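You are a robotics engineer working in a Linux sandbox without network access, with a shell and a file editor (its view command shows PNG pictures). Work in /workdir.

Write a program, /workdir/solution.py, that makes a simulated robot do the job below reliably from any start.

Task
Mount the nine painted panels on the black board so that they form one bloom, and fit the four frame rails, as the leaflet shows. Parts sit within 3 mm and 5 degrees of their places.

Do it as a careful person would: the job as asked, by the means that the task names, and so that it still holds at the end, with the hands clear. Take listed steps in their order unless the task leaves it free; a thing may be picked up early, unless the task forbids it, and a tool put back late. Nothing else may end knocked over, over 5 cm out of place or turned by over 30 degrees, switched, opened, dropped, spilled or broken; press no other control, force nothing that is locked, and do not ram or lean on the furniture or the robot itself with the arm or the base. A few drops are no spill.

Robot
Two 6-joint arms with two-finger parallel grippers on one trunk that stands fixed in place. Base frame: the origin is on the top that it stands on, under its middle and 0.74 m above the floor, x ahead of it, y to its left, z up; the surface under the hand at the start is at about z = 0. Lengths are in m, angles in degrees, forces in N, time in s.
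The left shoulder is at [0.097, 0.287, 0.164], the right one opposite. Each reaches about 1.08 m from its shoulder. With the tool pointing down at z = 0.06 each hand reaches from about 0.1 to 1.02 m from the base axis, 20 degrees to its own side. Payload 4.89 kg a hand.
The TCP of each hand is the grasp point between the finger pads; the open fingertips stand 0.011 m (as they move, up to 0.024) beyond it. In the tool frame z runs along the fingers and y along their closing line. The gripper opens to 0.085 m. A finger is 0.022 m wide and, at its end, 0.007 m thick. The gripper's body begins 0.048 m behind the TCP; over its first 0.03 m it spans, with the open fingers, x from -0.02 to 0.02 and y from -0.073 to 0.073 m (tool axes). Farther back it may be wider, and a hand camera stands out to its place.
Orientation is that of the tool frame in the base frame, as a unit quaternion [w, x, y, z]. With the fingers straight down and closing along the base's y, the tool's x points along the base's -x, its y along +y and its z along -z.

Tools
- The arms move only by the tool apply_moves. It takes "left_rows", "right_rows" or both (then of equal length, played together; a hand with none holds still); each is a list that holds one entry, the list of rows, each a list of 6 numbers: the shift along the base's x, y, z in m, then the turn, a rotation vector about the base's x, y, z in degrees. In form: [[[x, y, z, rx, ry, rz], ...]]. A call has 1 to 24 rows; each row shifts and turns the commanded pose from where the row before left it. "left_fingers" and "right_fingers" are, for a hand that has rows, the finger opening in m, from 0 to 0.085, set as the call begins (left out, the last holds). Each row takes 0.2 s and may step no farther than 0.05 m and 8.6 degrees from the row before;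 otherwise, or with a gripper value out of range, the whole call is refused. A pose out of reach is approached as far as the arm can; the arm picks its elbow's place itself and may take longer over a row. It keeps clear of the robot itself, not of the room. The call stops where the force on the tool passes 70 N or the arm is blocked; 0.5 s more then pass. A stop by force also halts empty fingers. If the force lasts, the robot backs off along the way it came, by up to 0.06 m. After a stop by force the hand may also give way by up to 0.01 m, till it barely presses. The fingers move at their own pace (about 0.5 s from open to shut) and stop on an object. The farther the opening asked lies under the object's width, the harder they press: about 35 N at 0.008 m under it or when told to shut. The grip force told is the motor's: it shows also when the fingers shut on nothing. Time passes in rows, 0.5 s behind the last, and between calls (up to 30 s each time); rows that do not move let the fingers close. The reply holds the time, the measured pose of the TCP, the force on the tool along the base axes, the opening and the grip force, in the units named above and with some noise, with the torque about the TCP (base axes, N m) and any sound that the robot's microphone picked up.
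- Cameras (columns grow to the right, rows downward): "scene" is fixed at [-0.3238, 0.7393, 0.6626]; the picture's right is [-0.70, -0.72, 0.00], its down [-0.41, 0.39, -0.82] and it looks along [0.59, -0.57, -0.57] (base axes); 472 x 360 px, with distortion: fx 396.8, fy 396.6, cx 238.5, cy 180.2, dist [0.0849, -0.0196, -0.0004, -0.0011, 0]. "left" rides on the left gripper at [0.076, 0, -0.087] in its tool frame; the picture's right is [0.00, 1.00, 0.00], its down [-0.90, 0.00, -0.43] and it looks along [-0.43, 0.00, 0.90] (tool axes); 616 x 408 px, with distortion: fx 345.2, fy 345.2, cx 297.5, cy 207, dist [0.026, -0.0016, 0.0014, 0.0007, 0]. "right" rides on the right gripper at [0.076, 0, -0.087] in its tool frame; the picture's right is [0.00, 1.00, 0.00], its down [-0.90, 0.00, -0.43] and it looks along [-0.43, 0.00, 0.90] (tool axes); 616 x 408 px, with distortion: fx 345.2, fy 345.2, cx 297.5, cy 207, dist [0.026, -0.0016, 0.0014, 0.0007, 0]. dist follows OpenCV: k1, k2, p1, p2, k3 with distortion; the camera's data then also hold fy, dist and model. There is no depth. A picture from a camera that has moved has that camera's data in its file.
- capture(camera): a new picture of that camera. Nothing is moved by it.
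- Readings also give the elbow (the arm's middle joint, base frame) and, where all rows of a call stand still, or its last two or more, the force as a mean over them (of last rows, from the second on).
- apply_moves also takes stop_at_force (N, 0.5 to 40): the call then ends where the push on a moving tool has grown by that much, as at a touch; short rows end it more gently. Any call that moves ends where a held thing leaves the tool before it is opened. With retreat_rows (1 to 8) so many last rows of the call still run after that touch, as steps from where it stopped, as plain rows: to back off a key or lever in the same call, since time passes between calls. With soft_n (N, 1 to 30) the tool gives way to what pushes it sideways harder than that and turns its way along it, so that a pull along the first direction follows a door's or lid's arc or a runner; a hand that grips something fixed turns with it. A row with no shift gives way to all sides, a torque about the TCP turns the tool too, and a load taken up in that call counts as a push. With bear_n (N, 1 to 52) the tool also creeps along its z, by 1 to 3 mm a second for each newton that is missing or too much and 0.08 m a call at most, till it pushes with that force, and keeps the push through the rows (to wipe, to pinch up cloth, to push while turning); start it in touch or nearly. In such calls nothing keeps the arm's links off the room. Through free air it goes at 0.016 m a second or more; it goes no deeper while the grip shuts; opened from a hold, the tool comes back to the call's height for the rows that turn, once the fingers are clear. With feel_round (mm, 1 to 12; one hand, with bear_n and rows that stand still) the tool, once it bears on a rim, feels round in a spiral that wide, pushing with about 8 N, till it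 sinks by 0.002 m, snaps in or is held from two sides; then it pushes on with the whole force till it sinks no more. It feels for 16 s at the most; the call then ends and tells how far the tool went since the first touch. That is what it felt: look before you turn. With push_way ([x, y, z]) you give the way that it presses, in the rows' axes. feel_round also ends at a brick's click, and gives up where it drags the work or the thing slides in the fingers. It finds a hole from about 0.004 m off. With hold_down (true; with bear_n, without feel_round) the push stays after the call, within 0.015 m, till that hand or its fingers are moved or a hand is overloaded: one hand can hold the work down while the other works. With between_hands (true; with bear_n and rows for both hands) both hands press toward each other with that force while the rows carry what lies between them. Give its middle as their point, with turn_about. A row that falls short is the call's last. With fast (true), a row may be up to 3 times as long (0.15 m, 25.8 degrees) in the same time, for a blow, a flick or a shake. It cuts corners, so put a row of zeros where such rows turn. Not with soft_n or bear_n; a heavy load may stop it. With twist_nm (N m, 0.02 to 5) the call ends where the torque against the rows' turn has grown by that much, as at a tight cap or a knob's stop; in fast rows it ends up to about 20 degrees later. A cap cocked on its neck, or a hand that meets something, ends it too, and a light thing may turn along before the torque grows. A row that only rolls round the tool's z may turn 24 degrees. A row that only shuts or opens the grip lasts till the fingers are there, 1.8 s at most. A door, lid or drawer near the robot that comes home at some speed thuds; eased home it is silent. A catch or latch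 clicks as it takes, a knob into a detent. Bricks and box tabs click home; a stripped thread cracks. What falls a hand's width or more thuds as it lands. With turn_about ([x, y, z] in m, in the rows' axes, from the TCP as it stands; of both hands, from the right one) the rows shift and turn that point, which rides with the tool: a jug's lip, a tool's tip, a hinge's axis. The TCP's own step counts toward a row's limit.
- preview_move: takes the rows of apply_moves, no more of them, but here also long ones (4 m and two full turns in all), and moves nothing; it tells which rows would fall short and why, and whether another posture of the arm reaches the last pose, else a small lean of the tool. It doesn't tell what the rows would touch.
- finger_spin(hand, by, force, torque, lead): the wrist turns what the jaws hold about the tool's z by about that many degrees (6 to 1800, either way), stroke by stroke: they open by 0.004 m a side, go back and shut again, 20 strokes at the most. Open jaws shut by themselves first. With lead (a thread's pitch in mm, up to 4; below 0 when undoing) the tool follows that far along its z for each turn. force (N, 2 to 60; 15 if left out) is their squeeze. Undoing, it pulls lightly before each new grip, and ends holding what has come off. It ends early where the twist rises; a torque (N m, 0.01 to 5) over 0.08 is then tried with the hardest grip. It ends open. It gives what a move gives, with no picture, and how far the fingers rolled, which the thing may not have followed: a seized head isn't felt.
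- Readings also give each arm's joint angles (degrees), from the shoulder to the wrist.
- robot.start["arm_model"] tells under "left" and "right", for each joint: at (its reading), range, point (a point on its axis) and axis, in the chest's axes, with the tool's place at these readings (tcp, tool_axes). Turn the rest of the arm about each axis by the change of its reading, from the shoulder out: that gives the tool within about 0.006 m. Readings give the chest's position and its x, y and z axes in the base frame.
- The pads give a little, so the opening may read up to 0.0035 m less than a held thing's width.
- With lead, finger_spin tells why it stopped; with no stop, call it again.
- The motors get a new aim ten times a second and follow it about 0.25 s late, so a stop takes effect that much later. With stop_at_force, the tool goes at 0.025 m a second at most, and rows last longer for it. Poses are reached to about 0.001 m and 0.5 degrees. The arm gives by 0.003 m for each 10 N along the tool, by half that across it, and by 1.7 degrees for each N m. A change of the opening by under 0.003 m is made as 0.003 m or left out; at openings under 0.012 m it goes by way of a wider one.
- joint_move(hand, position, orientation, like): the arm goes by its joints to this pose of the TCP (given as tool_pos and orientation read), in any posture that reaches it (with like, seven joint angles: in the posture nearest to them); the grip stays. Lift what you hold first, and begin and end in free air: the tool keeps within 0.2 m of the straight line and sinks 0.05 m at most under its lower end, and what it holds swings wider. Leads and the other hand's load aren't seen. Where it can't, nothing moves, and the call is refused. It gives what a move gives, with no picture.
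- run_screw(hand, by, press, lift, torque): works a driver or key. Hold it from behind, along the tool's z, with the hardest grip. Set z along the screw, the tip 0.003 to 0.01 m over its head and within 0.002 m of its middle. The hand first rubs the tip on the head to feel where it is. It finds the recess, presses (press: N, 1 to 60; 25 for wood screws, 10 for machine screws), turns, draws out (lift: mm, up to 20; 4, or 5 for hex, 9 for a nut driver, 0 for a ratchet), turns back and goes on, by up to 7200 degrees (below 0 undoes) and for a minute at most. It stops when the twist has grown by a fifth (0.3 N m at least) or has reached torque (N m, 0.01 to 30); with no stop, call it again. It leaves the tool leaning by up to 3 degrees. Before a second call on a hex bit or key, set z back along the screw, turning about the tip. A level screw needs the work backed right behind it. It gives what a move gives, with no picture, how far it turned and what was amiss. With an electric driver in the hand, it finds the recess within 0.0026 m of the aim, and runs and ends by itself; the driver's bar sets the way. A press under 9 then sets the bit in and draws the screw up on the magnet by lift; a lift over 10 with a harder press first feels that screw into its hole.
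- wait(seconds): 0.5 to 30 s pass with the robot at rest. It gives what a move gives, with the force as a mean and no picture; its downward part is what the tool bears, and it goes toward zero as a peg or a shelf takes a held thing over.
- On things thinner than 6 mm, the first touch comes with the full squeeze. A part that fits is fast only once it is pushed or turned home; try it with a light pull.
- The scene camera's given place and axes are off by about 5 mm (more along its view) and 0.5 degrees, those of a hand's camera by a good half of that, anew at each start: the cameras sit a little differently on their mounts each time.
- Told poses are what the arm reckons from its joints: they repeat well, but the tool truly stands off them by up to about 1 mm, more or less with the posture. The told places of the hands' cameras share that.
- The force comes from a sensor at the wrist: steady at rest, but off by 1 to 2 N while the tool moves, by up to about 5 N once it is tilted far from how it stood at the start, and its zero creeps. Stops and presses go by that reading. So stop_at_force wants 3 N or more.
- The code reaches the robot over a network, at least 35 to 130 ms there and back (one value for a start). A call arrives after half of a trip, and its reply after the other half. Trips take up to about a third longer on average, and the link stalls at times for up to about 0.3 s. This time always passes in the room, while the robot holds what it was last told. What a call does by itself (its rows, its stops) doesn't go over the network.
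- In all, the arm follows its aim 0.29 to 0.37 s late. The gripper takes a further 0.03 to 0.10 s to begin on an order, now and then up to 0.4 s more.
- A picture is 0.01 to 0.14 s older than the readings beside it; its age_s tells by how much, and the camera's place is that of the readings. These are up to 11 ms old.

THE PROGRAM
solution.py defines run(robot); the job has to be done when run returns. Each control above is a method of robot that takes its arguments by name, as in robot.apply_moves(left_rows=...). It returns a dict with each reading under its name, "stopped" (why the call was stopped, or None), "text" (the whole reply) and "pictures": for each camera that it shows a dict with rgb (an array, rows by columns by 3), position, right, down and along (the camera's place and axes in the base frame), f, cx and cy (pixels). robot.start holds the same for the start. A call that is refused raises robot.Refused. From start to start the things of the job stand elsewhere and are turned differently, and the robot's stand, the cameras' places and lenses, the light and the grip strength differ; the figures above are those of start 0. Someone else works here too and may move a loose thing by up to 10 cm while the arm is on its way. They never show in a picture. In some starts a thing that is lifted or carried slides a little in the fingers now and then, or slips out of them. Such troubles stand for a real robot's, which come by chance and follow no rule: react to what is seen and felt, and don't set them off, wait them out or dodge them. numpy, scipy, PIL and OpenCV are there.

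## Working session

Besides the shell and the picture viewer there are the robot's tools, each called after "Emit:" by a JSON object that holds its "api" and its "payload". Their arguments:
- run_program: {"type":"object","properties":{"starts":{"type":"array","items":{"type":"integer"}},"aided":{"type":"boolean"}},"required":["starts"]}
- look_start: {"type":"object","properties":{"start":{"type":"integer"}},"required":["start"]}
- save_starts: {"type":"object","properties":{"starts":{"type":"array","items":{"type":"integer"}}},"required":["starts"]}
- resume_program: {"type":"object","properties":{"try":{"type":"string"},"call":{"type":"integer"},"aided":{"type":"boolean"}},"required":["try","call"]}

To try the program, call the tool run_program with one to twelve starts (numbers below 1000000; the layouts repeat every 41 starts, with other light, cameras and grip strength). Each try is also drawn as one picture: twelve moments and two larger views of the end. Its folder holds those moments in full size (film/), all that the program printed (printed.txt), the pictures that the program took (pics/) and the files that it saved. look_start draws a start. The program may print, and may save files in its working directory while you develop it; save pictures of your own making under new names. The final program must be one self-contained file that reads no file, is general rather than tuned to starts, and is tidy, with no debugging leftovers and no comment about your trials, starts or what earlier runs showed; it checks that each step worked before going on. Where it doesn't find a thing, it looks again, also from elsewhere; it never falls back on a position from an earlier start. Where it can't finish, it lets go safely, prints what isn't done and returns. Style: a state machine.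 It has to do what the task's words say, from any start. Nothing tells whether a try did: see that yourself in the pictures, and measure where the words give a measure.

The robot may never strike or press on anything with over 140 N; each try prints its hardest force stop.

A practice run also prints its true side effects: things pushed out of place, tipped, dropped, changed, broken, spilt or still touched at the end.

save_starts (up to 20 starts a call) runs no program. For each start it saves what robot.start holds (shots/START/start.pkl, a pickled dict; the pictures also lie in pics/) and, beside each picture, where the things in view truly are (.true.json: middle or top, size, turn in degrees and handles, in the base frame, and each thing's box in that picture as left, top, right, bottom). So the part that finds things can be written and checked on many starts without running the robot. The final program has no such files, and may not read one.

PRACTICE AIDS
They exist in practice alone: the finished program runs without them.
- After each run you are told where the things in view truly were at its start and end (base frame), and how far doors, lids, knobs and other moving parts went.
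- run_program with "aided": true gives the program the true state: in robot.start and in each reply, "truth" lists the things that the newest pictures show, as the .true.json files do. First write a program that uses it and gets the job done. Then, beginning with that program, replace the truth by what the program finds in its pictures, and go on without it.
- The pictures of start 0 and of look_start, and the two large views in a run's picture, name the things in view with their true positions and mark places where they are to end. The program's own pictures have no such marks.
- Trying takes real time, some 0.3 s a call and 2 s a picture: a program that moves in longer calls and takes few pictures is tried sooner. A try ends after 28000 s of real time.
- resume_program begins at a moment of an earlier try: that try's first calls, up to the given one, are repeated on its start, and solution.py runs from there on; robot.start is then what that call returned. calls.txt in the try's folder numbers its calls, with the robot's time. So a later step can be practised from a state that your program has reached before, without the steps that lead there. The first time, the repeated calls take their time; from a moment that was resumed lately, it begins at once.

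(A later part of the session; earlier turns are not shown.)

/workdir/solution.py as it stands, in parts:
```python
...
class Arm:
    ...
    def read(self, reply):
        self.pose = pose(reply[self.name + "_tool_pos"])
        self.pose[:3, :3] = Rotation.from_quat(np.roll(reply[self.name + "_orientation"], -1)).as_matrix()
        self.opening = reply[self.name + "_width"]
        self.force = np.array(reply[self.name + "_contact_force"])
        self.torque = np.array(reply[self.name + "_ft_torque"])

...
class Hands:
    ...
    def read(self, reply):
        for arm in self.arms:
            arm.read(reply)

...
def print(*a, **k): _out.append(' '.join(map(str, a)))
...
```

```bash
cd /workdir && python3 tools/build.py && awk 'length>120' solution.py | wc -l && python3 - <<'E'
import ast,re,collections
s=open('/workdir/solution.py').read()
t=ast.parse(s)
defs=[]
for n in ast.walk(t):
    if isinstance(n,(ast.FunctionDef,ast.ClassDef)): defs.append(n.name)
for n in t.body:
    if isinstance(n,ast.Assign):
        for x in ast.walk(n):
            if isinstance(x,ast.Name) and isinstance(x.ctx,ast.Store): defs.append(x.id)
    if isinstance(n,(ast.Import,ast.ImportFrom)):
        for a in n.names: defs.append((a.asname or a.name).split('.')[0])
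loads=collections.Counter()
for n in ast.walk(t):
    if isinstance(n,ast.Name) and isinstance(n.ctx,ast.Load): loads[n.id]+=1
    if isinstance(n,ast.Attribute) and isinstance(n.ctx,ast.Load): loads[n.attr]+=1
print('unused',[d for d in set(defs) if not loads[d] and not d.startswith('__')])
st={n.attr for n in ast.walk(t) if isinstance(n,ast.Attribute) and isinstance(n.ctx,ast.Store)}
print('attrs never read',[a for a in st if not loads[a]])
for f in ast.walk(t):
    if isinstance(f,ast.FunctionDef):
        S={n.id for n in ast.walk(f) if isinstance(n,ast.Name) and isinstance(n.ctx,ast.Store)}|{a.arg for a in f.args.args}
        Ld={n.id for n in ast.walk(f) if isinstance(n,ast.Name) and isinstance(n.ctx,ast.Load)}
        u=[x for x in S-Ld if x not in('_','self','cls')]
        if u: print(f.name,u)
print(re.findall(r'.*(?:open\(|truth|pickle|imwrite|TODO|debug).*',s))
E
cat src/a_geometry.py src/b_models.py | cut -c1-125
```

```text
0
unused []
attrs never read []
[]
"""Mounts nine painted panels and four frame rails on the black board of the "Framed Bloom" kit.

The hand cameras find the parts by fitting models of them, and are calibrated on the board.
A state machine then takes the parts in the leaflet's order and checks each step.
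Lengths are in metres, angles in degrees, and poses are 4 x 4 matrices in the base frame.
"""
import base64
import copy
import functools
import itertools
from dataclasses import dataclass, field

import cv2
import numpy as np
from scipy.optimize import least_squares
from scipy.spatial import ConvexHull
from scipy.spatial.transform import Rotation

# ---------------------------------------------------------------- geometry

X_AXIS, Y_AXIS, UP = np.eye(3)


def pose(shift=(0, 0, 0), turn=(0, 0, 0)):
    """Pose, or stack of poses, from a shift and a rotation vector."""
    shift, turn = np.broadcast_arrays(np.asarray(shift, float), np.asarray(turn, float))
    result = np.tile(np.eye(4), shift.shape[:-1] + (1, 1))
    result[..., :3, :3] = Rotation.from_rotvec(np.radians(turn)).as_matrix()
    result[..., :3, 3] = shift
    return result


def flat_pose(x, y, z, yaw):
    x, y, z, yaw = np.broadcast_arrays(x, y, z, yaw)
    return pose(np.stack([x, y, z], -1), yaw[..., None] * UP)


def shifted(frame, shift):
    result = frame.copy()
    result[..., :3, 3] += shift
    return result


def inverse(frame):
    return np.linalg.inv(frame)


def rotate(frame, vectors):
    return vectors @ np.swapaxes(frame[..., :3, :3], -1, -2)


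def apply(frame, points):
    return rotate(frame, points) + frame[..., None, :3, 3]


def turn_between(start, end):
    """Rotation vector, about the base axes, that turns one pose into another."""
    return Rotation.from_matrix(rotate(start, end[..., :3, :3])).as_rotvec(degrees=True)


def gap_between(start, end):
    return norm(end[..., :3, 3] - start[..., :3, 3]), norm(turn_between(start, end))


def yaw_of(frame):
    return np.degrees(np.arctan2(frame[1, 0], frame[0, 0]))


def tilt_of(frame):
    return np.degrees(np.arccos(np.clip(frame[2, 2], -1, 1)))


def norm(vectors):
    return np.linalg.norm(vectors, axis=-1)


def unit(vectors):
    return vectors / np.maximum(norm(vectors), 1e-12)[..., None]


def dot(a, b):
    return (a * b).sum(-1)


def grid(*axes):
    return np.stack(np.meshgrid(*axes, indexing="ij"), -1).reshape(-1, len(axes)).astype(float)


def spread(low, high, step):
    """Middles of equal cells, about one step wide, between two bounds."""
    count = max(1, round((high - low) / step))
    return low + (np.arange(count) + 0.5) * (high - low) / count


def circle(radius, z, count):
    angle = np.arange(count) * 2 * np.pi / count
    return np.c_[radius * np.cos(angle), radius * np.sin(angle), np.full(count, z)]


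def segment_distances(first, second):
    """Distances between all segments (..., n, 2, 3) and all segments (..., m, 2, 3)."""
    u = (first[..., 1, :] - first[..., 0, :])[..., :, None, :]
    v = (second[..., 1, :] - second[..., 0, :])[..., None, :, :]
    w = first[..., :, None, 0, :] - second[..., None, :, 0, :]
    uu, vv, uv, uw, vw = dot(u, u) + 1e-12, dot(v, v) + 1e-12, dot(u, v), dot(u, w), dot(v, w)
    s = np.clip((uv * vw - uw * vv) / (uu * vv - uv * uv + 1e-14), 0, 1)
    t = np.clip((uv * s + vw) / vv, 0, 1)
    s = np.clip((uv * t - uw) / uu, 0, 1)
    return norm(w + s[..., None] * u - t[..., None] * v)


@dataclass
class Solid:
    """Convex body: its corners, and its faces as outward normals with offsets."""
    corners: np.ndarray
    normals: np.ndarray
    offsets: np.ndarray

    @staticmethod
    def around(points):
        points = np.asarray(points, float)
        planes = ConvexHull(points).equations
        planes = planes[np.unique(planes.round(5) + 0.0, axis=0, return_index=True)[1]]
        return Solid(points, planes[:, :3], planes[:, 3])

    @staticmethod
    def box(xs, ys, zs):
        return Solid.around(grid(xs, ys, zs))

    def at(self, frame):
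        normals = rotate(frame, self.normals)
        return Solid(apply(frame, self.corners), normals, self.offsets - normals @ frame[:3, 3])

    def grown(self, margin):
        return Solid(self.corners, self.normals, self.offsets - margin)

    def distance(self, points):
        """Signed distance; beside edges and corners it errs on the near side."""
        return (points @ self.normals.T + self.offsets).max(-1)

    def hides(self, points, eye, margin=-0.0002):
        """Which points have this body, grown by the margin, between them and the eye."""
        outside = points @ self.normals.T + self.offsets - margin
        rate = (eye - points) @ self.normals.T
        crossing = -outside / np.where(np.abs(rate) < 1e-12, 1e-12, rate)
        enter = np.where(rate <= -1e-12, crossing, 0).max(-1)
        leave = np.where(rate > -1e-12, crossing, 1).min(-1)
        return np.maximum(enter, 0) < np.minimum(leave, 1)

    def edges(self):
        on_face = np.abs(self.corners @ self.normals.T + self.offsets) < 1e-6
        pairs = itertools.combinations(range(len(self.corners)), 2)
        return [self.corners[[a, b]] for a, b in pairs if (on_face[a] & on_face[b]).sum() >= 2]


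# ---------------------------------------------------------------- models of the things

# Board frame: x runs from the near row to the far row of the leaflet's top view, y to its left.
BOARD_HALF = np.array([0.107, 0.114])
BOARD_TOP, BLOCK_TOP, PIN_TOP = 0.009, 0.019, 0.031
PINS = BOARD_HALF - 0.009
ROWS = ((0.0555, 0.043), (-0.005, 0.054), (-0.0605, 0.033))         # middle, depth
COLUMNS = ((0.065, 0.038), (0.005, 0.058), (-0.06, 0.048))          # middle, width
PANEL_HEIGHT, PANEL_WALL = 0.018, 0.0075
RAIL_WIDTH, RAIL_HEIGHT, RAIL_LAP, HOLE_RADIUS = 0.018, 0.022, 0.0185, 0.0035
CLOCK_RADIUS, CLOCK_HEIGHTS = 0.085, (0.03, 0.038)
LEAFLET_HALF, LEAFLET_HEIGHT, LEAFLET_RIDGE = np.array([0.0965, 0.21]), 0.265, 0.043

TABLE_RGB = np.array([140.0, 160.0, 128.0])
BOARD_RGB, BLOCK_RGB, RAIL_RGB = (50, 48, 48), (188, 158, 108), (150, 117, 74)
PAPER_RGB, CLOCK_RGB = (178, 176, 168), (38, 58, 88)
SHADE = 0.62                            # how bright a face is that stands upright
PAINT_BLURS = np.array([0.0007, 0.0012, 0.0019, 0.003])

# The bloom as the leaflet shows it from above, without the gaps: a WebP picture, one pixel a millimetre.
BLOOM = """
@BLOOM@
"""


@dataclass(eq=False)
class Model:
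    """What a thing looks like: solids, points on its edges, and coloured points on its faces."""
    name: str
    solids: list
    edge_points: np.ndarray
    edge_ways: np.ndarray
    edge_normals: np.ndarray            # the two faces that meet at each edge point
    skin_points: np.ndarray
    skin_normals: np.ndarray
    skin_colours: np.ndarray            # one set for each of PAINT_BLURS
    half: np.ndarray
    crease_weight: float = 0.6          # of edges between two faces in view, against outline edges
    patterned: bool = False
    mottle: float = 1.0                 # how far its colours may stray, in clear differences
    turn_range: float = 360.0
    turn_step: float = 12.0
    tipped: list = field(default_factory=list)      # models of the same part on its sides and on its face
    upright: "Model" = None                         # for one of those: the part's usual model,
    turn: np.ndarray = field(default_factory=pose)  # and the turn away from it

    @property
    def kind(self):
        return self.upright or self

    @property
    def is_tipped(self):
        return self.upright is not None


def edge_samples(solid, step, wanted=lambda middle: True, shortest=0.008):
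    """Rows of point, direction and the two face normals, along the edges of a solid."""
    rows = []
    for start, end in solid.edges():
        length = norm(end - start)
        on_edge = np.abs(solid.normals @ (start + end) / 2 + solid.offsets) < 1e-6
        if length >= shortest:
            points = start + spread(0.001, length - 0.001, step)[:, None] * unit(end - start)
            rows += [[point, unit(end - start), *solid.normals[on_edge][:2]] for point in points if wanted(point)]
    return rows


def ring_samples(middle, radius, count):
    return [[middle + point, unit(np.cross(UP, point)), UP, -UP] for point in circle(radius, 0, count)]


def build_model(name, solids, edges, patches, half, **traits):
    """Patches are (points, normal, colour); the colour is one for all, or one for each blur and point."""
    edges = np.array(edges)
    normals = np.vstack([np.broadcast_to(normal, points.shape) for points, normal, _ in patches])
    colours = np.concatenate([np.broadcast_to(colour, (len(PAINT_BLURS),) + points.shape)
                              for points, _, colour in patches], 1)
    return Model(name, solids, edges[:, 0], edges[:, 1], edges[:, 2:], np.vstack([patch[0] for patch in patches]),
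                 normals, colour_features(colours), np.array(half), **traits)


def tipped_model(model, turn, edges, patches, **traits):
    """A part's model after a turn onto another face. The edges and patches are those of all its faces."""
    turn = pose(turn=turn).round()
    patches = [(rotate(turn, points), rotate(turn, normal), np.multiply(colour, 1 if normal @ turn[2, :3] else SHADE))
               for points, normal, colour in patches if normal @ turn[2, :3] >= 0]
    return build_model(model.name, [solid.at(turn) for solid in model.solids], rotate(turn, np.array(edges)), patches,
                       np.abs(rotate(turn, model.half)), upright=model, turn=turn, **traits)


def level_guise(model, frame):
    """Of a part's models the one, with its pose, that shows the part at this pose as most nearly level."""
    options = [(guise, frame @ model.turn @ inverse(guise.turn)) for guise in [model.kind] + model.kind.tipped]
    return min(options, key=lambda option: tilt_of(option[1]))


def panel_model(bloom, row, column):
    """A box with a pocket underneath. The paint at the rim of its face runs down its sides."""
    depth, width = ROWS[row][1], COLUMNS[column][1]
    top, left = (round(1000 * sum(size for _, size in cells)) for cells in (ROWS[:row], COLUMNS[:column]))
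    paint = bloom[top:top + round(1000 * depth), left:left + round(1000 * width)]
    half = np.array([depth, width, PANEL_HEIGHT]) / 2
    box = Solid.box(*np.c_[-half, half])

    def face(normal):
        points = grid(*((n * h,) if n else spread(-h + 0.002, h - 0.002, 0.003) for n, h in zip(normal, half)))
        pixels = np.clip((1000 * (half[:2] - points[:, :2]) - 0.5)[:, ::-1], 1, np.array(paint.shape[1::-1]) - 2)
        return points, normal, [sample(cv2.GaussianBlur(paint, (0, 0), 1000 * blur), pixels) for blur in PAINT_BLURS]

    edges = edge_samples(box, 0.004)
    model = build_model(f"panel {3 * row + column + 1}", [box], edges, [face(UP)], half, patterned=True)
    inner, back = half - [PANEL_WALL, PANEL_WALL, 0], face(-UP)[0]
    edges += edge_samples(Solid.box(*np.c_[-inner, inner]), 0.004, lambda point: point[2] < 1e-4 - half[2])
    patches = [face(normal) for normal in (UP, X_AXIS, -X_AXIS, Y_AXIS, -Y_AXIS)]
    patches.append((back[(np.abs(back) > inner + 0.001).any(1)], -UP, BLOCK_RGB))
    turns = (90 * X_AXIS, -90 * X_AXIS, 90 * Y_AXIS, -90 * Y_AXIS, 180 * X_AXIS)
    model.tipped = [tipped_model(model, turn, edges, patches, patterned=True) for turn in turns]
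    return model


def rail_model(name, length, tabs_up):
    """A bar with half-lapped ends; its tabs lie at the top or at the bottom."""
    half = np.array([length, RAIL_WIDTH, RAIL_HEIGHT]) / 2
    shoulder, sides = half[0] - RAIL_LAP, (-half[1], half[1])
    tab_faces = {1: half[2] * tabs_up, -1: -half[2] * (not tabs_up)}        # heights of their tops and bottoms
    body = Solid.box((-shoulder, shoulder), sides, (-half[2], half[2]))
    tabs = Solid.box((-half[0], half[0]), sides, list(tab_faces.values()))
    edges = edge_samples(body, 0.006, lambda p: abs(p[0]) < shoulder - 1e-4)
    edges += edge_samples(body, 0.002, lambda p: abs(p[0]) > shoulder - 1e-4 and (p[2] > 0) != tabs_up)
    edges += edge_samples(tabs, 0.002, lambda p: abs(p[0]) > shoulder)
    along, ends = spread(-shoulder, shoulder, 0.008), np.outer((-1, 1), half[0] - np.array([0.003, 0.014])).ravel()

    def holes(side):
        middles = grid((0.009 - half[0], half[0] - 0.009), (0,), (tab_faces[side],))
        return sum((ring_samples(middle, HOLE_RADIUS, 14) for middle in middles), [])

    def face(side):
        points = [grid(along, (-0.005, 0, 0.005), (side * half[2],)), grid(ends, (-0.006, 0.006), (tab_faces[side],))]
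        return np.vstack(points), side * UP, RAIL_RGB

    def flank(side):
        points = [grid(along, (side * half[1],), (-0.007, 0, 0.007)),
                  grid(ends, (side * half[1],), tab_faces[-1] + np.array([0.003, 0.008]))]
        return np.vstack(points), side * Y_AXIS, RAIL_RGB

    traits = dict(turn_range=180.0, turn_step=3.0)
    model = build_model(name, [body, tabs], edges + holes(1), [face(1)], half, **traits)
    model.tipped = [tipped_model(model, 90 * side * X_AXIS, edges, [flank(side)], **traits) for side in (-1, 1)]
    model.tipped.append(tipped_model(model, 180 * X_AXIS, edges + holes(-1), [face(-1)], **traits))
    return model


def board_model():
    slab = Solid.box(*np.c_[-BOARD_HALF, BOARD_HALF], (0, BOARD_TOP))
    blocks = []
    for (x, depth), (y, width) in itertools.product(ROWS, COLUMNS):
        half = np.array([depth, width]) / 2 - PANEL_WALL
        levels = ((half, BOARD_TOP), (half, BLOCK_TOP - 0.0035), (half - 0.0025, BLOCK_TOP))
        blocks.append(Solid.around(np.vstack([grid(*np.c_[-h, h], (z,)) for h, z in levels]) + [x, y, 0]))
    pins = [Solid.around(np.vstack([circle(0.003, z, 8) for z in (BOARD_TOP, PIN_TOP)]) + [x, y, 0])
            for x, y in grid(*np.c_[-PINS, PINS])]
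    cleats = [Solid.box((s * 0.1075, s * 0.1235), (y - 0.015, y + 0.015), (0, 0.007))
              for s in (-1, 1) for y in (-0.0685, 0.0685)]
    cleats += [Solid.box((-0.015, 0.015), (s * 0.1145, s * 0.1305), (0, 0.007)) for s in (-1, 1)]
    edges = edge_samples(slab, 0.008, shortest=0.1) + sum((edge_samples(block, 0.005) for block in blocks), [])
    points = grid(*(spread(-h, h, 0.012) for h in BOARD_HALF), (BLOCK_TOP - 0.0005,))
    to_block = np.min([block.distance(points) for block in blocks], 0)
    patches = [(points[to_block < 0] + 0.0005 * UP, UP, BLOCK_RGB),
               (points[to_block > 0.008] * [1, 1, 0] + BOARD_TOP * UP, UP, BOARD_RGB)]
    return build_model("board", [slab] + blocks + pins + cleats, edges, patches, np.r_[BOARD_HALF, BOARD_TOP],
                       crease_weight=0.0, patterned=True, turn_step=5.0)


def clock_model():
    """The raised clock face of the neighbouring kit, which may overhang a rail."""
    low, high = CLOCK_HEIGHTS
    disc = Solid.around(np.vstack([circle(CLOCK_RADIUS + 0.001, z, 24) for z in (low, high)]))
    puck = Solid.around(np.vstack([circle(0.042, z, 12) for z in (0, low)]))
    patches = [(np.vstack([circle(0.078, high, 24), circle(0.064, high, 24)]), UP, CLOCK_RGB),
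               (circle(0.015, high, 8), UP, (112, 122, 122))]
    return build_model("clock face", [disc, puck], ring_samples(high * UP, CLOCK_RADIUS, 60), patches,
                       (CLOCK_RADIUS, CLOCK_RADIUS, high), mottle=2.2, turn_range=1.0)


def leaflet_model():
    """A card that leans back from its front edge, which lies towards -x."""
    depth, width = LEAFLET_HALF
    tent = Solid.around(np.vstack([grid((-depth, depth), (-width, width), (0,)),
                                   grid((LEAFLET_RIDGE, depth), (-width, width), (LEAFLET_HEIGHT,))]))
    slope = unit(np.array([LEAFLET_RIDGE + depth, 0, LEAFLET_HEIGHT]))
    facing = np.cross(slope, [0, 1, 0])
    on_face = lambda ups, ys: np.array([[-depth, y, 0] + up * slope for up, y in grid(ups, ys)])
    along, ups = spread(-width, width, 0.015), spread(0, 0.12, 0.015)
    edges = [[point, (0, 1, 0), facing, -UP] for point in on_face((0,), along)]
    edges += [[point, slope, facing, -facing] for point in on_face(ups, (-width, width))]
    patches = [(on_face((0.008,), along), facing, PAPER_RGB),
               (on_face(ups, (-width + 0.007, width - 0.007)), facing, PAPER_RGB),
               (grid((-depth - 0.012,), along, (0,)), UP, TABLE_RGB),
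               (grid((-depth - 0.005, -depth + 0.01), (-width - 0.015, width + 0.015), (0,)), UP, TABLE_RGB)]
    return build_model("leaflet", [tent], edges, patches, (depth, width, LEAFLET_HEIGHT), turn_step=3.0)


def kit_models():
    """The nine panels by row and column, and the two kinds of rail."""
    picture = cv2.imdecode(np.frombuffer(base64.b64decode(BLOOM), np.uint8), cv2.IMREAD_COLOR)
    bloom = picture[..., ::-1].astype(np.float32)
    panels = {cell: panel_model(bloom, *cell) for cell in itertools.product(range(3), repeat=2)}
    return panels, rail_model("short rail", 2 * BOARD_HALF[0], False), rail_model("long rail", 2 * BOARD_HALF[1], True)
```

```bash
cd /workdir && cat src/e_scene.py
```

```text
# ---------------------------------------------------------------- what lies where

TALLEST, LEAFLET_BERTH = LEAFLET_HEIGHT + 0.01, 0.014
TABLE, UNSEEN = Solid.box((-1, 2), (-2, 2), (-0.1, 0)), Solid.box((-1, 2), (-2, 2), (0, TALLEST))
# From the board's middle: the wall behind the table, and the space of the neighbouring kit's leaflet.
WALL, NEIGHBOUR = Solid.box((0.44, 1), (-2, 2), (0, 2)), Solid.box((0.2, 1), (-2, -0.46), (0, TALLEST))
TABLE_PLACES = grid(spread(-0.06, 0.8, 0.006), spread(-0.7, 1.15, 0.006), (0,))
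QUARTERS = pose(turn=np.outer((0, 90, 180, 270), UP))
PANELS, SHORT_RAILS, LONG_RAILS = range(3)      # the leaflet's steps
BOARD_PLAY = np.array([0.0015, 0.0015, 0, 0, 0, 0.7])
BEYOND_DOUBT, FOUND, FOUND_IN_GLARE, STILL_THERE, IN_HAND = 0.86, 0.68, 0.6, 0.58, 0.3      # scores of a match
UPRIGHT_ODDS, CERTAIN = 40, 150         # of edge evidence


@dataclass(eq=False)
class Seat:
    """A part's place, in the board frame."""
    name: str
    model: Model
    places: list            # more than one where the part fits either way round
    entry: float            # how far above its seat the part meets its block or pins
    step: int               # of the leaflet
    rank: int = 0           # within a step, seats of a lower rank are best filled first
    outward: np.ndarray = None      # for a rail: the side on which it leaves the other rails most room
    part: "Thing" = None
    tries: int = 0


@dataclass(eq=False)
class Thing:
    model: Model
    frame: np.ndarray = None            # where it was last seen
    missing: bool = True
    detail: float = 0.0                 # pixels a metre in the picture that placed it
    tumbled: bool = False               # it may lie at any height and tilt, and on any face
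    evidence: dict = field(default_factory=dict)        # for a rail: how well the pictures bear out each model

    def solids(self):
        return [] if self.frame is None else [solid.at(self.frame) for solid in self.model.solids]

    def points(self, frame=None):
        return apply(self.frame if frame is None else frame, self.model.edge_points)

    def frame_as(self, model):
        return shifted(self.frame, (model.half[2] - self.model.half[2]) * UP)

    def note(self, frame, view):
        self.frame, self.missing, self.detail = frame, False, view.pixels_per_metre(frame[:3, 3])


def kit_seats():
    """The seats in the leaflet's order. Corners go first and the middle last, to leave room for the fingers."""
    panels, short_rail, long_rail = kit_models()
    seats = []
    for (row, column), model in panels.items():
        place = pose((ROWS[row][0], COLUMNS[column][0], BOARD_TOP + PANEL_HEIGHT / 2))
        seats.append(Seat(model.name, model, [place], BLOCK_TOP - BOARD_TOP, PANELS, (row == 1) + (column == 1)))
    height = BOARD_TOP + RAIL_HEIGHT / 2
    for name, side in (("left", 1), ("right", -1)):
        places = [flat_pose(0, side * PINS[1], height, yaw) for yaw in (0, 180)]
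        seats.append(Seat(f"{name} short rail", short_rail, places, RAIL_HEIGHT, SHORT_RAILS, outward=side * Y_AXIS))
    for name, side in (("far", 1), ("near", -1)):
        places = [flat_pose(side * PINS[0], 0, height, yaw) for yaw in (90, -90)]
        seats.append(Seat(f"{name} long rail", long_rail, places, RAIL_HEIGHT / 2, LONG_RAILS, outward=side * X_AXIS))
    return seats


def leeway_for(model, shift, lift=0.0):
    """Leeway that lets the ends of a model move about as far as its middle."""
    swing = np.degrees(np.array([lift, lift, 0.8 * shift]) / np.r_[model.half[1::-1], norm(model.half[:2])])
    return np.r_[shift, shift, lift, np.minimum(swing, 12)]


def is_raised(model, frame):
    return frame[2, 3] > model.half[2] + 0.001 or tilt_of(frame) > 0.5


class Scene:
    """The board, the parts and the things in the way, as the pictures have shown them."""

    def __init__(self, arms):
        self.bases = [arm.base for arm in arms] + [POST_SOLID]
        self.seats = kit_seats()
        self.parts = [Thing(seat.model) for seat in self.seats]
        self.board, self.leaflet, self.clock = Thing(board_model()), Thing(leaflet_model()), Thing(clock_model())
        self.held = None
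        self.board_score = 0.0

    def loose(self):
        mounted = [seat.part for seat in self.seats]
        return [part for part in self.parts if part not in mounted and part is not self.held]

    def missing(self):
        return [part for part in self.loose() if part.missing]

    def rail_kinds(self):
        return [seat.model for seat in self.seats if seat.part is None and seat.step != PANELS]

    def guises(self, part):
        """The models that may show a part: a rail may be of either kind, and what has tumbled may be tipped."""
        kinds = [part.model.kind] if part.model.patterned else dict.fromkeys(self.rail_kinds())
        return [model for kind in kinds for model in [kind] + kind.tipped * part.tumbled]

    def solids(self, *left_out):
        things = [self.board, self.leaflet, self.clock] + self.parts
        return [solid for thing in things if thing not in left_out for solid in thing.solids()]

    def surroundings(self, *left_out):
        """The solids but the leaflet, and the room. Till the leaflet is found, it may stand anywhere."""
        room = [TABLE, UNSEEN] if self.leaflet.missing else [TABLE]
        if not self.board.missing:
            room += [solid.at(pose(self.board.frame[:3, 3])) for solid in (WALL, NEIGHBOUR)]
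        return self.solids(self.held, self.leaflet, *left_out) + self.bases + room

    def round_leaflet(self, berth):
        return [solid.grown(berth) for solid in self.leaflet.solids()]

    def obstacles(self, *left_out):
        return self.surroundings(*left_out) + self.round_leaflet(LEAFLET_BERTH)

    def set_board(self, frame):
        self.board.frame, self.board_score = frame, 1.0
        for seat in self.seats:
            if seat.part is not None:
                seat.part.frame = frame @ seat.places[0]

    def place_board(self, view):
        """Measures where the board has slid to in its cleats, on its own edges and those of the parts on it."""
        things = [self.board] + [seat.part for seat in self.seats if seat.part is not None]
        usual, steps = view.arm.board, np.zeros(6)
        for reach in (4.0, 2.0):
            self.set_board(nudged(usual, steps))
            measured = [(inverse(self.board.frame) @ thing.frame,
                         measure_edges(view, thing.model, thing.frame, reach, self.solids(thing)))
                        for thing in things]
            misfit = lambda s: np.concatenate([edge_misfit(view, view.frame, nudged(usual, s) @ place, edges)
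                                               for place, edges in measured])
            steps = solve_robustly(misfit, np.array([0.001, 0.001, 0.0005, 0, 0, 0.3]))
        self.set_board(nudged(usual, np.clip(steps, -BOARD_PLAY, BOARD_PLAY)))

    def observe(self, view):
        """Brings the scene up to date with a picture."""
        if self.board_score < BEYOND_DOUBT:
            self.find_board(view)
        if self.board.missing:
            return
        ahead, aside, _ = (TABLE_PLACES - self.board.frame[:3, 3]).T
        if self.leaflet.missing:
            behind = TABLE_PLACES[(ahead > 0.2) & (np.abs(aside) < 0.3)]
            self.find_fixture(view, self.leaflet, behind[::2], np.arange(-30.0, 31, 3))
        if self.clock.missing:
            beside = TABLE_PLACES[np.abs(aside) > 0.2]
            in_picture = np.abs(view.project(beside) - view.lens[:2, 2]) < view.lens[:2, 2]
            self.find_fixture(view, self.clock, beside[in_picture.all(1)])
        if not self.clock.missing:
            view.cover(self.clock.solids()[0])
        for part in self.loose():
            if not part.missing:
                self.follow(view, part)
        self.find_parts(view)

    def find_parts(self, view):
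        """Looks for the missing parts: upright, then tipped, then for panels whose paint a glint dims."""
        wanted = self.missing()
        upright = self.candidates(view, [model.kind for part in wanted for model in self.guises(part)])
        self.accept(view, upright, FOUND)
        if any(not part.missing and not part.model.patterned for part in wanted):
            self.accept(view, self.candidates(view, self.rail_kinds()), FOUND)      # a rail close beside another
        self.accept(view, self.candidates(view, [model for part in wanted for model in part.model.kind.tipped]), FOUND)
        self.accept(view, [(frame, score, model) for frame, score, model in upright if model.patterned], FOUND_IN_GLARE)

    def find_board(self, view):
        """Keeps the best fit so far. The blocks look much alike a quarter turn on, so all four turns are tried."""
        board, found = self.board, Thing(self.board.model)
        self.find_fixture(view, found, self.likely_places(view, board.model, 0.004, 150))
        for frame, turn in itertools.product([thing.frame for thing in (board, found) if not thing.missing], QUARTERS):
            frame, score = refine(view, board.model, frame @ turn, leeway_for(board.model, 0.005))
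            if score > max(FOUND, self.board_score):
                board.note(frame, view)
                self.board_score = score

    def likely_places(self, view, model, blur, count, floor=0.0, explained=()):
        """Places for the origin of a model where the picture has the colour of its middle."""
        radii = np.where(model.skin_normals[:, 2] > 0.5, norm(model.skin_points[:, :2]), np.inf)
        middle = radii < max(0.014, radii.min() + 0.004)
        height = model.skin_points[middle, 2].mean()
        rest = 0 if model is self.board.model else model.half[2]
        tops, eye = TABLE_PLACES + (floor + rest + height) * UP, view.frame[:3, 3]
        if floor > 0:
            tops = tops[(np.abs(tops - self.board.frame[:3, 3])[:, :2] < BOARD_HALF + 0.02).all(1)]
        tops = tops[(norm(tops - eye) < 0.65) & view.sees(tops, self.leaflet.solids())]
        for solid in explained:
            tops = tops[~solid.hides(eye + (tops - eye) * eye[2] / (eye[2] - tops[:, 2:]), eye, 0.001)]
        if not len(tops):
            return tops
        seen = sample(view.layer("colour", blur * view.pixels_per_metre(tops.mean(0))), view.project(tops))
        difference = norm((seen - model.skin_colours[-1, middle].mean(0)) * [0.4, 1, 1])
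        return tops[np.argsort(difference)[:count]] - height * UP

    def find_fixture(self, view, thing, places, turns=None):
        """Notes the best fit, if it is good. The leaflet's front edge only places it if a corner shows too."""
        model, others = thing.model, self.solids(thing, self.board)
        fits = [refine(view, model, frame, leeway_for(model, 0.005), others)
                for frame in search(view, model, places, turns)]
        frame, score = max(fits, key=lambda fit: fit[1], default=(None, 0))
        if score > FOUND and thing is self.leaflet:
            front = apply(frame, model.edge_points[model.edge_points[:, 2] < 0.001])
            shown = view.sees(front).mean()
            score = score if shown == 1 else with_ends(view, model, frame, score, others, max) * (shown > 0.75)
        if score > FOUND:
            thing.note(frame, view)

    def shown(self, view, part):
        """The share of a part's top that the picture must show."""
        return view.sees(apply(part.frame, part.model.skin_points), self.solids(part)).mean()

    def follow(self, view, part):
        """Checks that a part is still where it was, and places it better if this picture is closer."""
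        detail = view.pixels_per_metre(part.frame[:3, 3])
        if detail < 600 or self.shown(view, part) < 0.65:
            return
        leeway = leeway_for(part.model, 0.003, 0.004 * is_raised(part.model, part.frame))
        frame, score = refine(view, part.model, part.frame, leeway, self.solids(part))
        if score < STILL_THERE:
            part.missing = detail > 0.6 * part.detail
        elif detail > 0.8 * part.detail:
            part.note(frame, view)
        if not part.missing and not part.model.patterned and np.ptp(sorted(part.evidence.values())[-2:]) < CERTAIN:
            self.weigh(view, part)

    def missing_as(self, model):
        return [part for part in self.missing() if model in self.guises(part)]

    def candidates(self, view, models):
        """Searches the picture for missing parts in these guises: a pose, a score and the model of each fit."""
        wanted = self.missing()
        others = self.solids(*wanted)
        known_rails = [part for part in self.parts if not part.missing and not part.model.patterned]
        rails = [solid for part in known_rails for solid in part.solids()]
        fits = []
        for model in filter(self.missing_as, dict.fromkeys(models)):
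            tumbled = any(part.tumbled for part in self.missing_as(model))
            guesses = [part.frame for part in wanted if part.model is model and part.frame is not None
                       and self.shown(view, part) > 0.65]
            for floor in (0, BLOCK_TOP, PIN_TOP)[:3 if tumbled else 1]:
                if model.patterned and not model.is_tipped:
                    guesses += search(view, model, self.likely_places(view, model, 0.008, 600, floor), None, 3, 0.85)
                else:
                    places = self.likely_places(view, model, 0.003, 600, floor, rails if floor == 0 else ())
                    guesses += search(view, model, places, None, 4 if model.is_tipped else 8, 0.85)
            fits += [(*self.fit(view, model, frame, others, tumbled), model) for frame in guesses]
        return fits

    def accept(self, view, fits, least):
        """Places missing parts by the fits that score well enough; the best fit takes a place."""
        wanted, taken = self.missing(), [part.frame for part in self.parts if not part.missing]
        for frame, score, model in sorted(fits, key=lambda fit: -fit[1]):
            is_block = model.is_tipped and self.board_shows(view, model, frame)
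            if score > least and self.is_vacant(model, frame, taken) and not is_block:
                taken.append(frame)
                shift = lambda part: 9 if part.frame is None else norm(part.frame[:3, 3] - frame[:3, 3])
                part = min(self.missing_as(model), key=shift, default=None)
                if part is not None:
                    part.model, part.evidence = model, {}
                    part.note(frame, view)
        for part in wanted:
            if not part.missing and not part.model.patterned:
                self.weigh(view, part)

    def weigh(self, view, rail):
        """Adds what a picture tells of a rail's kind and of the face that it lies on, and sorts the rails anew."""
        others = self.solids(rail)
        for model in self.guises(rail):
            frame, score = self.fit(view, model, rail.frame_as(model), others, is_raised(rail.model, rail.frame))
            evidence = edge_evidence(view, model, self.exact(view, model, frame, others), others) + SCORE_ODDS * score
            rail.evidence[model] = rail.evidence.get(model, 0) + evidence + UPRIGHT_ODDS * (not model.is_tipped)
        rails = [part for part in self.loose() if not part.model.patterned]

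        def likeliest(part, kind):
            return max((part.evidence.get(model, 0), -index, model)
                       for index, model in enumerate(self.guises(part)) if model.kind is kind)

        sortings = [list(map(likeliest, rails, kinds)) for kinds in itertools.permutations(self.rail_kinds())]
        for part, (_, _, model) in zip(rails, max(sortings, key=lambda sorting: sum(each[0] for each in sorting))):
            part.frame, part.model = None if part.frame is None else part.frame_as(model), model

    def doubt_rails(self):
        """Lets the next pictures decide anew which rail is of which kind."""
        for part in self.parts:
            part.evidence = {model: evidence / 10 for model, evidence in part.evidence.items()}

    def fit(self, view, model, frame, others, tumbled=False):
        """The best pose near a guess, and its score. A tumbled part is taken to lie flat if it can."""
        leeway = leeway_for(model, 0.004, 0.005 * tumbled)
        if model.patterned:
            frame, score = refine(view, model, frame, leeway, others, least_shown=0.85, tries=100 + 100 * tumbled)
        else:
            frame, _ = refine(view, model, frame, leeway, others, blurs=(0.003, 0.0016))
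            frame, score = refine(view, model, slide_along(view, model, frame, others, 0.85), leeway / 2, others, 0.85)
            score = with_ends(view, model, frame, score, others)
        if tumbled and score > 0.45:
            score += 30 * min(0, apply(frame, model.edge_points)[:, 2].min() + 0.002)       # it can't be in the table
            flat = laid_flat(view, model, frame)
            points = apply(flat, np.vstack([model.edge_points, model.edge_points * [1, 1, 0.55]]))
            gap = min((solid.distance(points).min() for solid in others), default=1)
            if gap > -0.002:
                score -= 0.04 if gap < 0.005 else 0.15          # a tilted part has to lean on something
                return max((frame, score), self.fit(view, model, flat, others), key=lambda fit: fit[1])
        return frame, score

    def fit_in_seat(self, view, part, seat_frame):
        """The pose and score of a part that ought to be in its seat; another pose has to fit clearly better."""
        model, others = part.model, self.solids(part)
        frame, score = refine(view, model, seat_frame, leeway_for(model, 0.001, 0.0004), others)
        if not model.patterned:
            score = with_ends(view, model, frame, score, others)
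        loose, loose_score = self.fit(view, model, seat_frame, others, tumbled=True)
        if loose_score > score + 0.03:
            return polish(view, model, loose, leeway_for(model, 0.002, 0.002), others), loose_score
        return polish(view, model, frame, leeway_for(model, 0.001, 0.0005), others), score

    def is_vacant(self, model, frame, taken):
        """Whether a part could lie there: not where another one does, nor inside the board or the leaflet."""
        inner = apply(frame, model.edge_points * [0.8, 0.6, 0.6])
        parts = [solid.grown(-0.004) for part in self.parts if not part.missing for solid in part.solids()]
        if any(solid.distance(inner).min() < 0 for solid in self.board.solids()[:1] + self.leaflet.solids() + parts):
            return False
        return all((np.abs(apply(inverse(frame), other[:3, 3])) > model.half * [1, 1, 1.3]).any() for other in taken)

    def board_shows(self, view, model, frame):
        """Whether the picture shows edges of the board that a part at this pose would hide."""
        board, cover = self.board, [solid.at(frame).grown(0.001) for solid in model.solids]
        hidden = np.setdiff1d(*(unhidden(view, board.model, board.frame, solids)[1] for solids in ((), cover)))
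        return edge_match(view, board.model, board.frame[None], 0.001, hidden)[0] > 0.6

    def exact(self, view, model, frame, others):
        leeway = leeway_for(model, 0.002, 0.003 * is_raised(model, frame)) + [0, 0, 0.0002, 0, 0, 0]
        return polish(view, model, frame, leeway, others)

    def confirm(self, view, part):
        """Places a part exactly; a panel is also tried in other turns, and on other faces if it has tumbled."""
        others = self.solids(part)
        guesses = [(part.model, part.frame)]
        if part.model.patterned:
            guesses = [(model, part.frame_as(model) @ turn) for model in self.guises(part) for turn in QUARTERS]
        fits = [(*self.fit(view, model, frame, others, part.tumbled), model) for model, frame in guesses]
        frame, score, model = max(fits, key=lambda fit: fit[1] + 0.03 * (fit[2] is part.model))
        if score > (STILL_THERE if model.patterned else FOUND):
            part.frame, part.model = frame, model
        part.frame = self.exact(view, part.model, part.frame, others)
```

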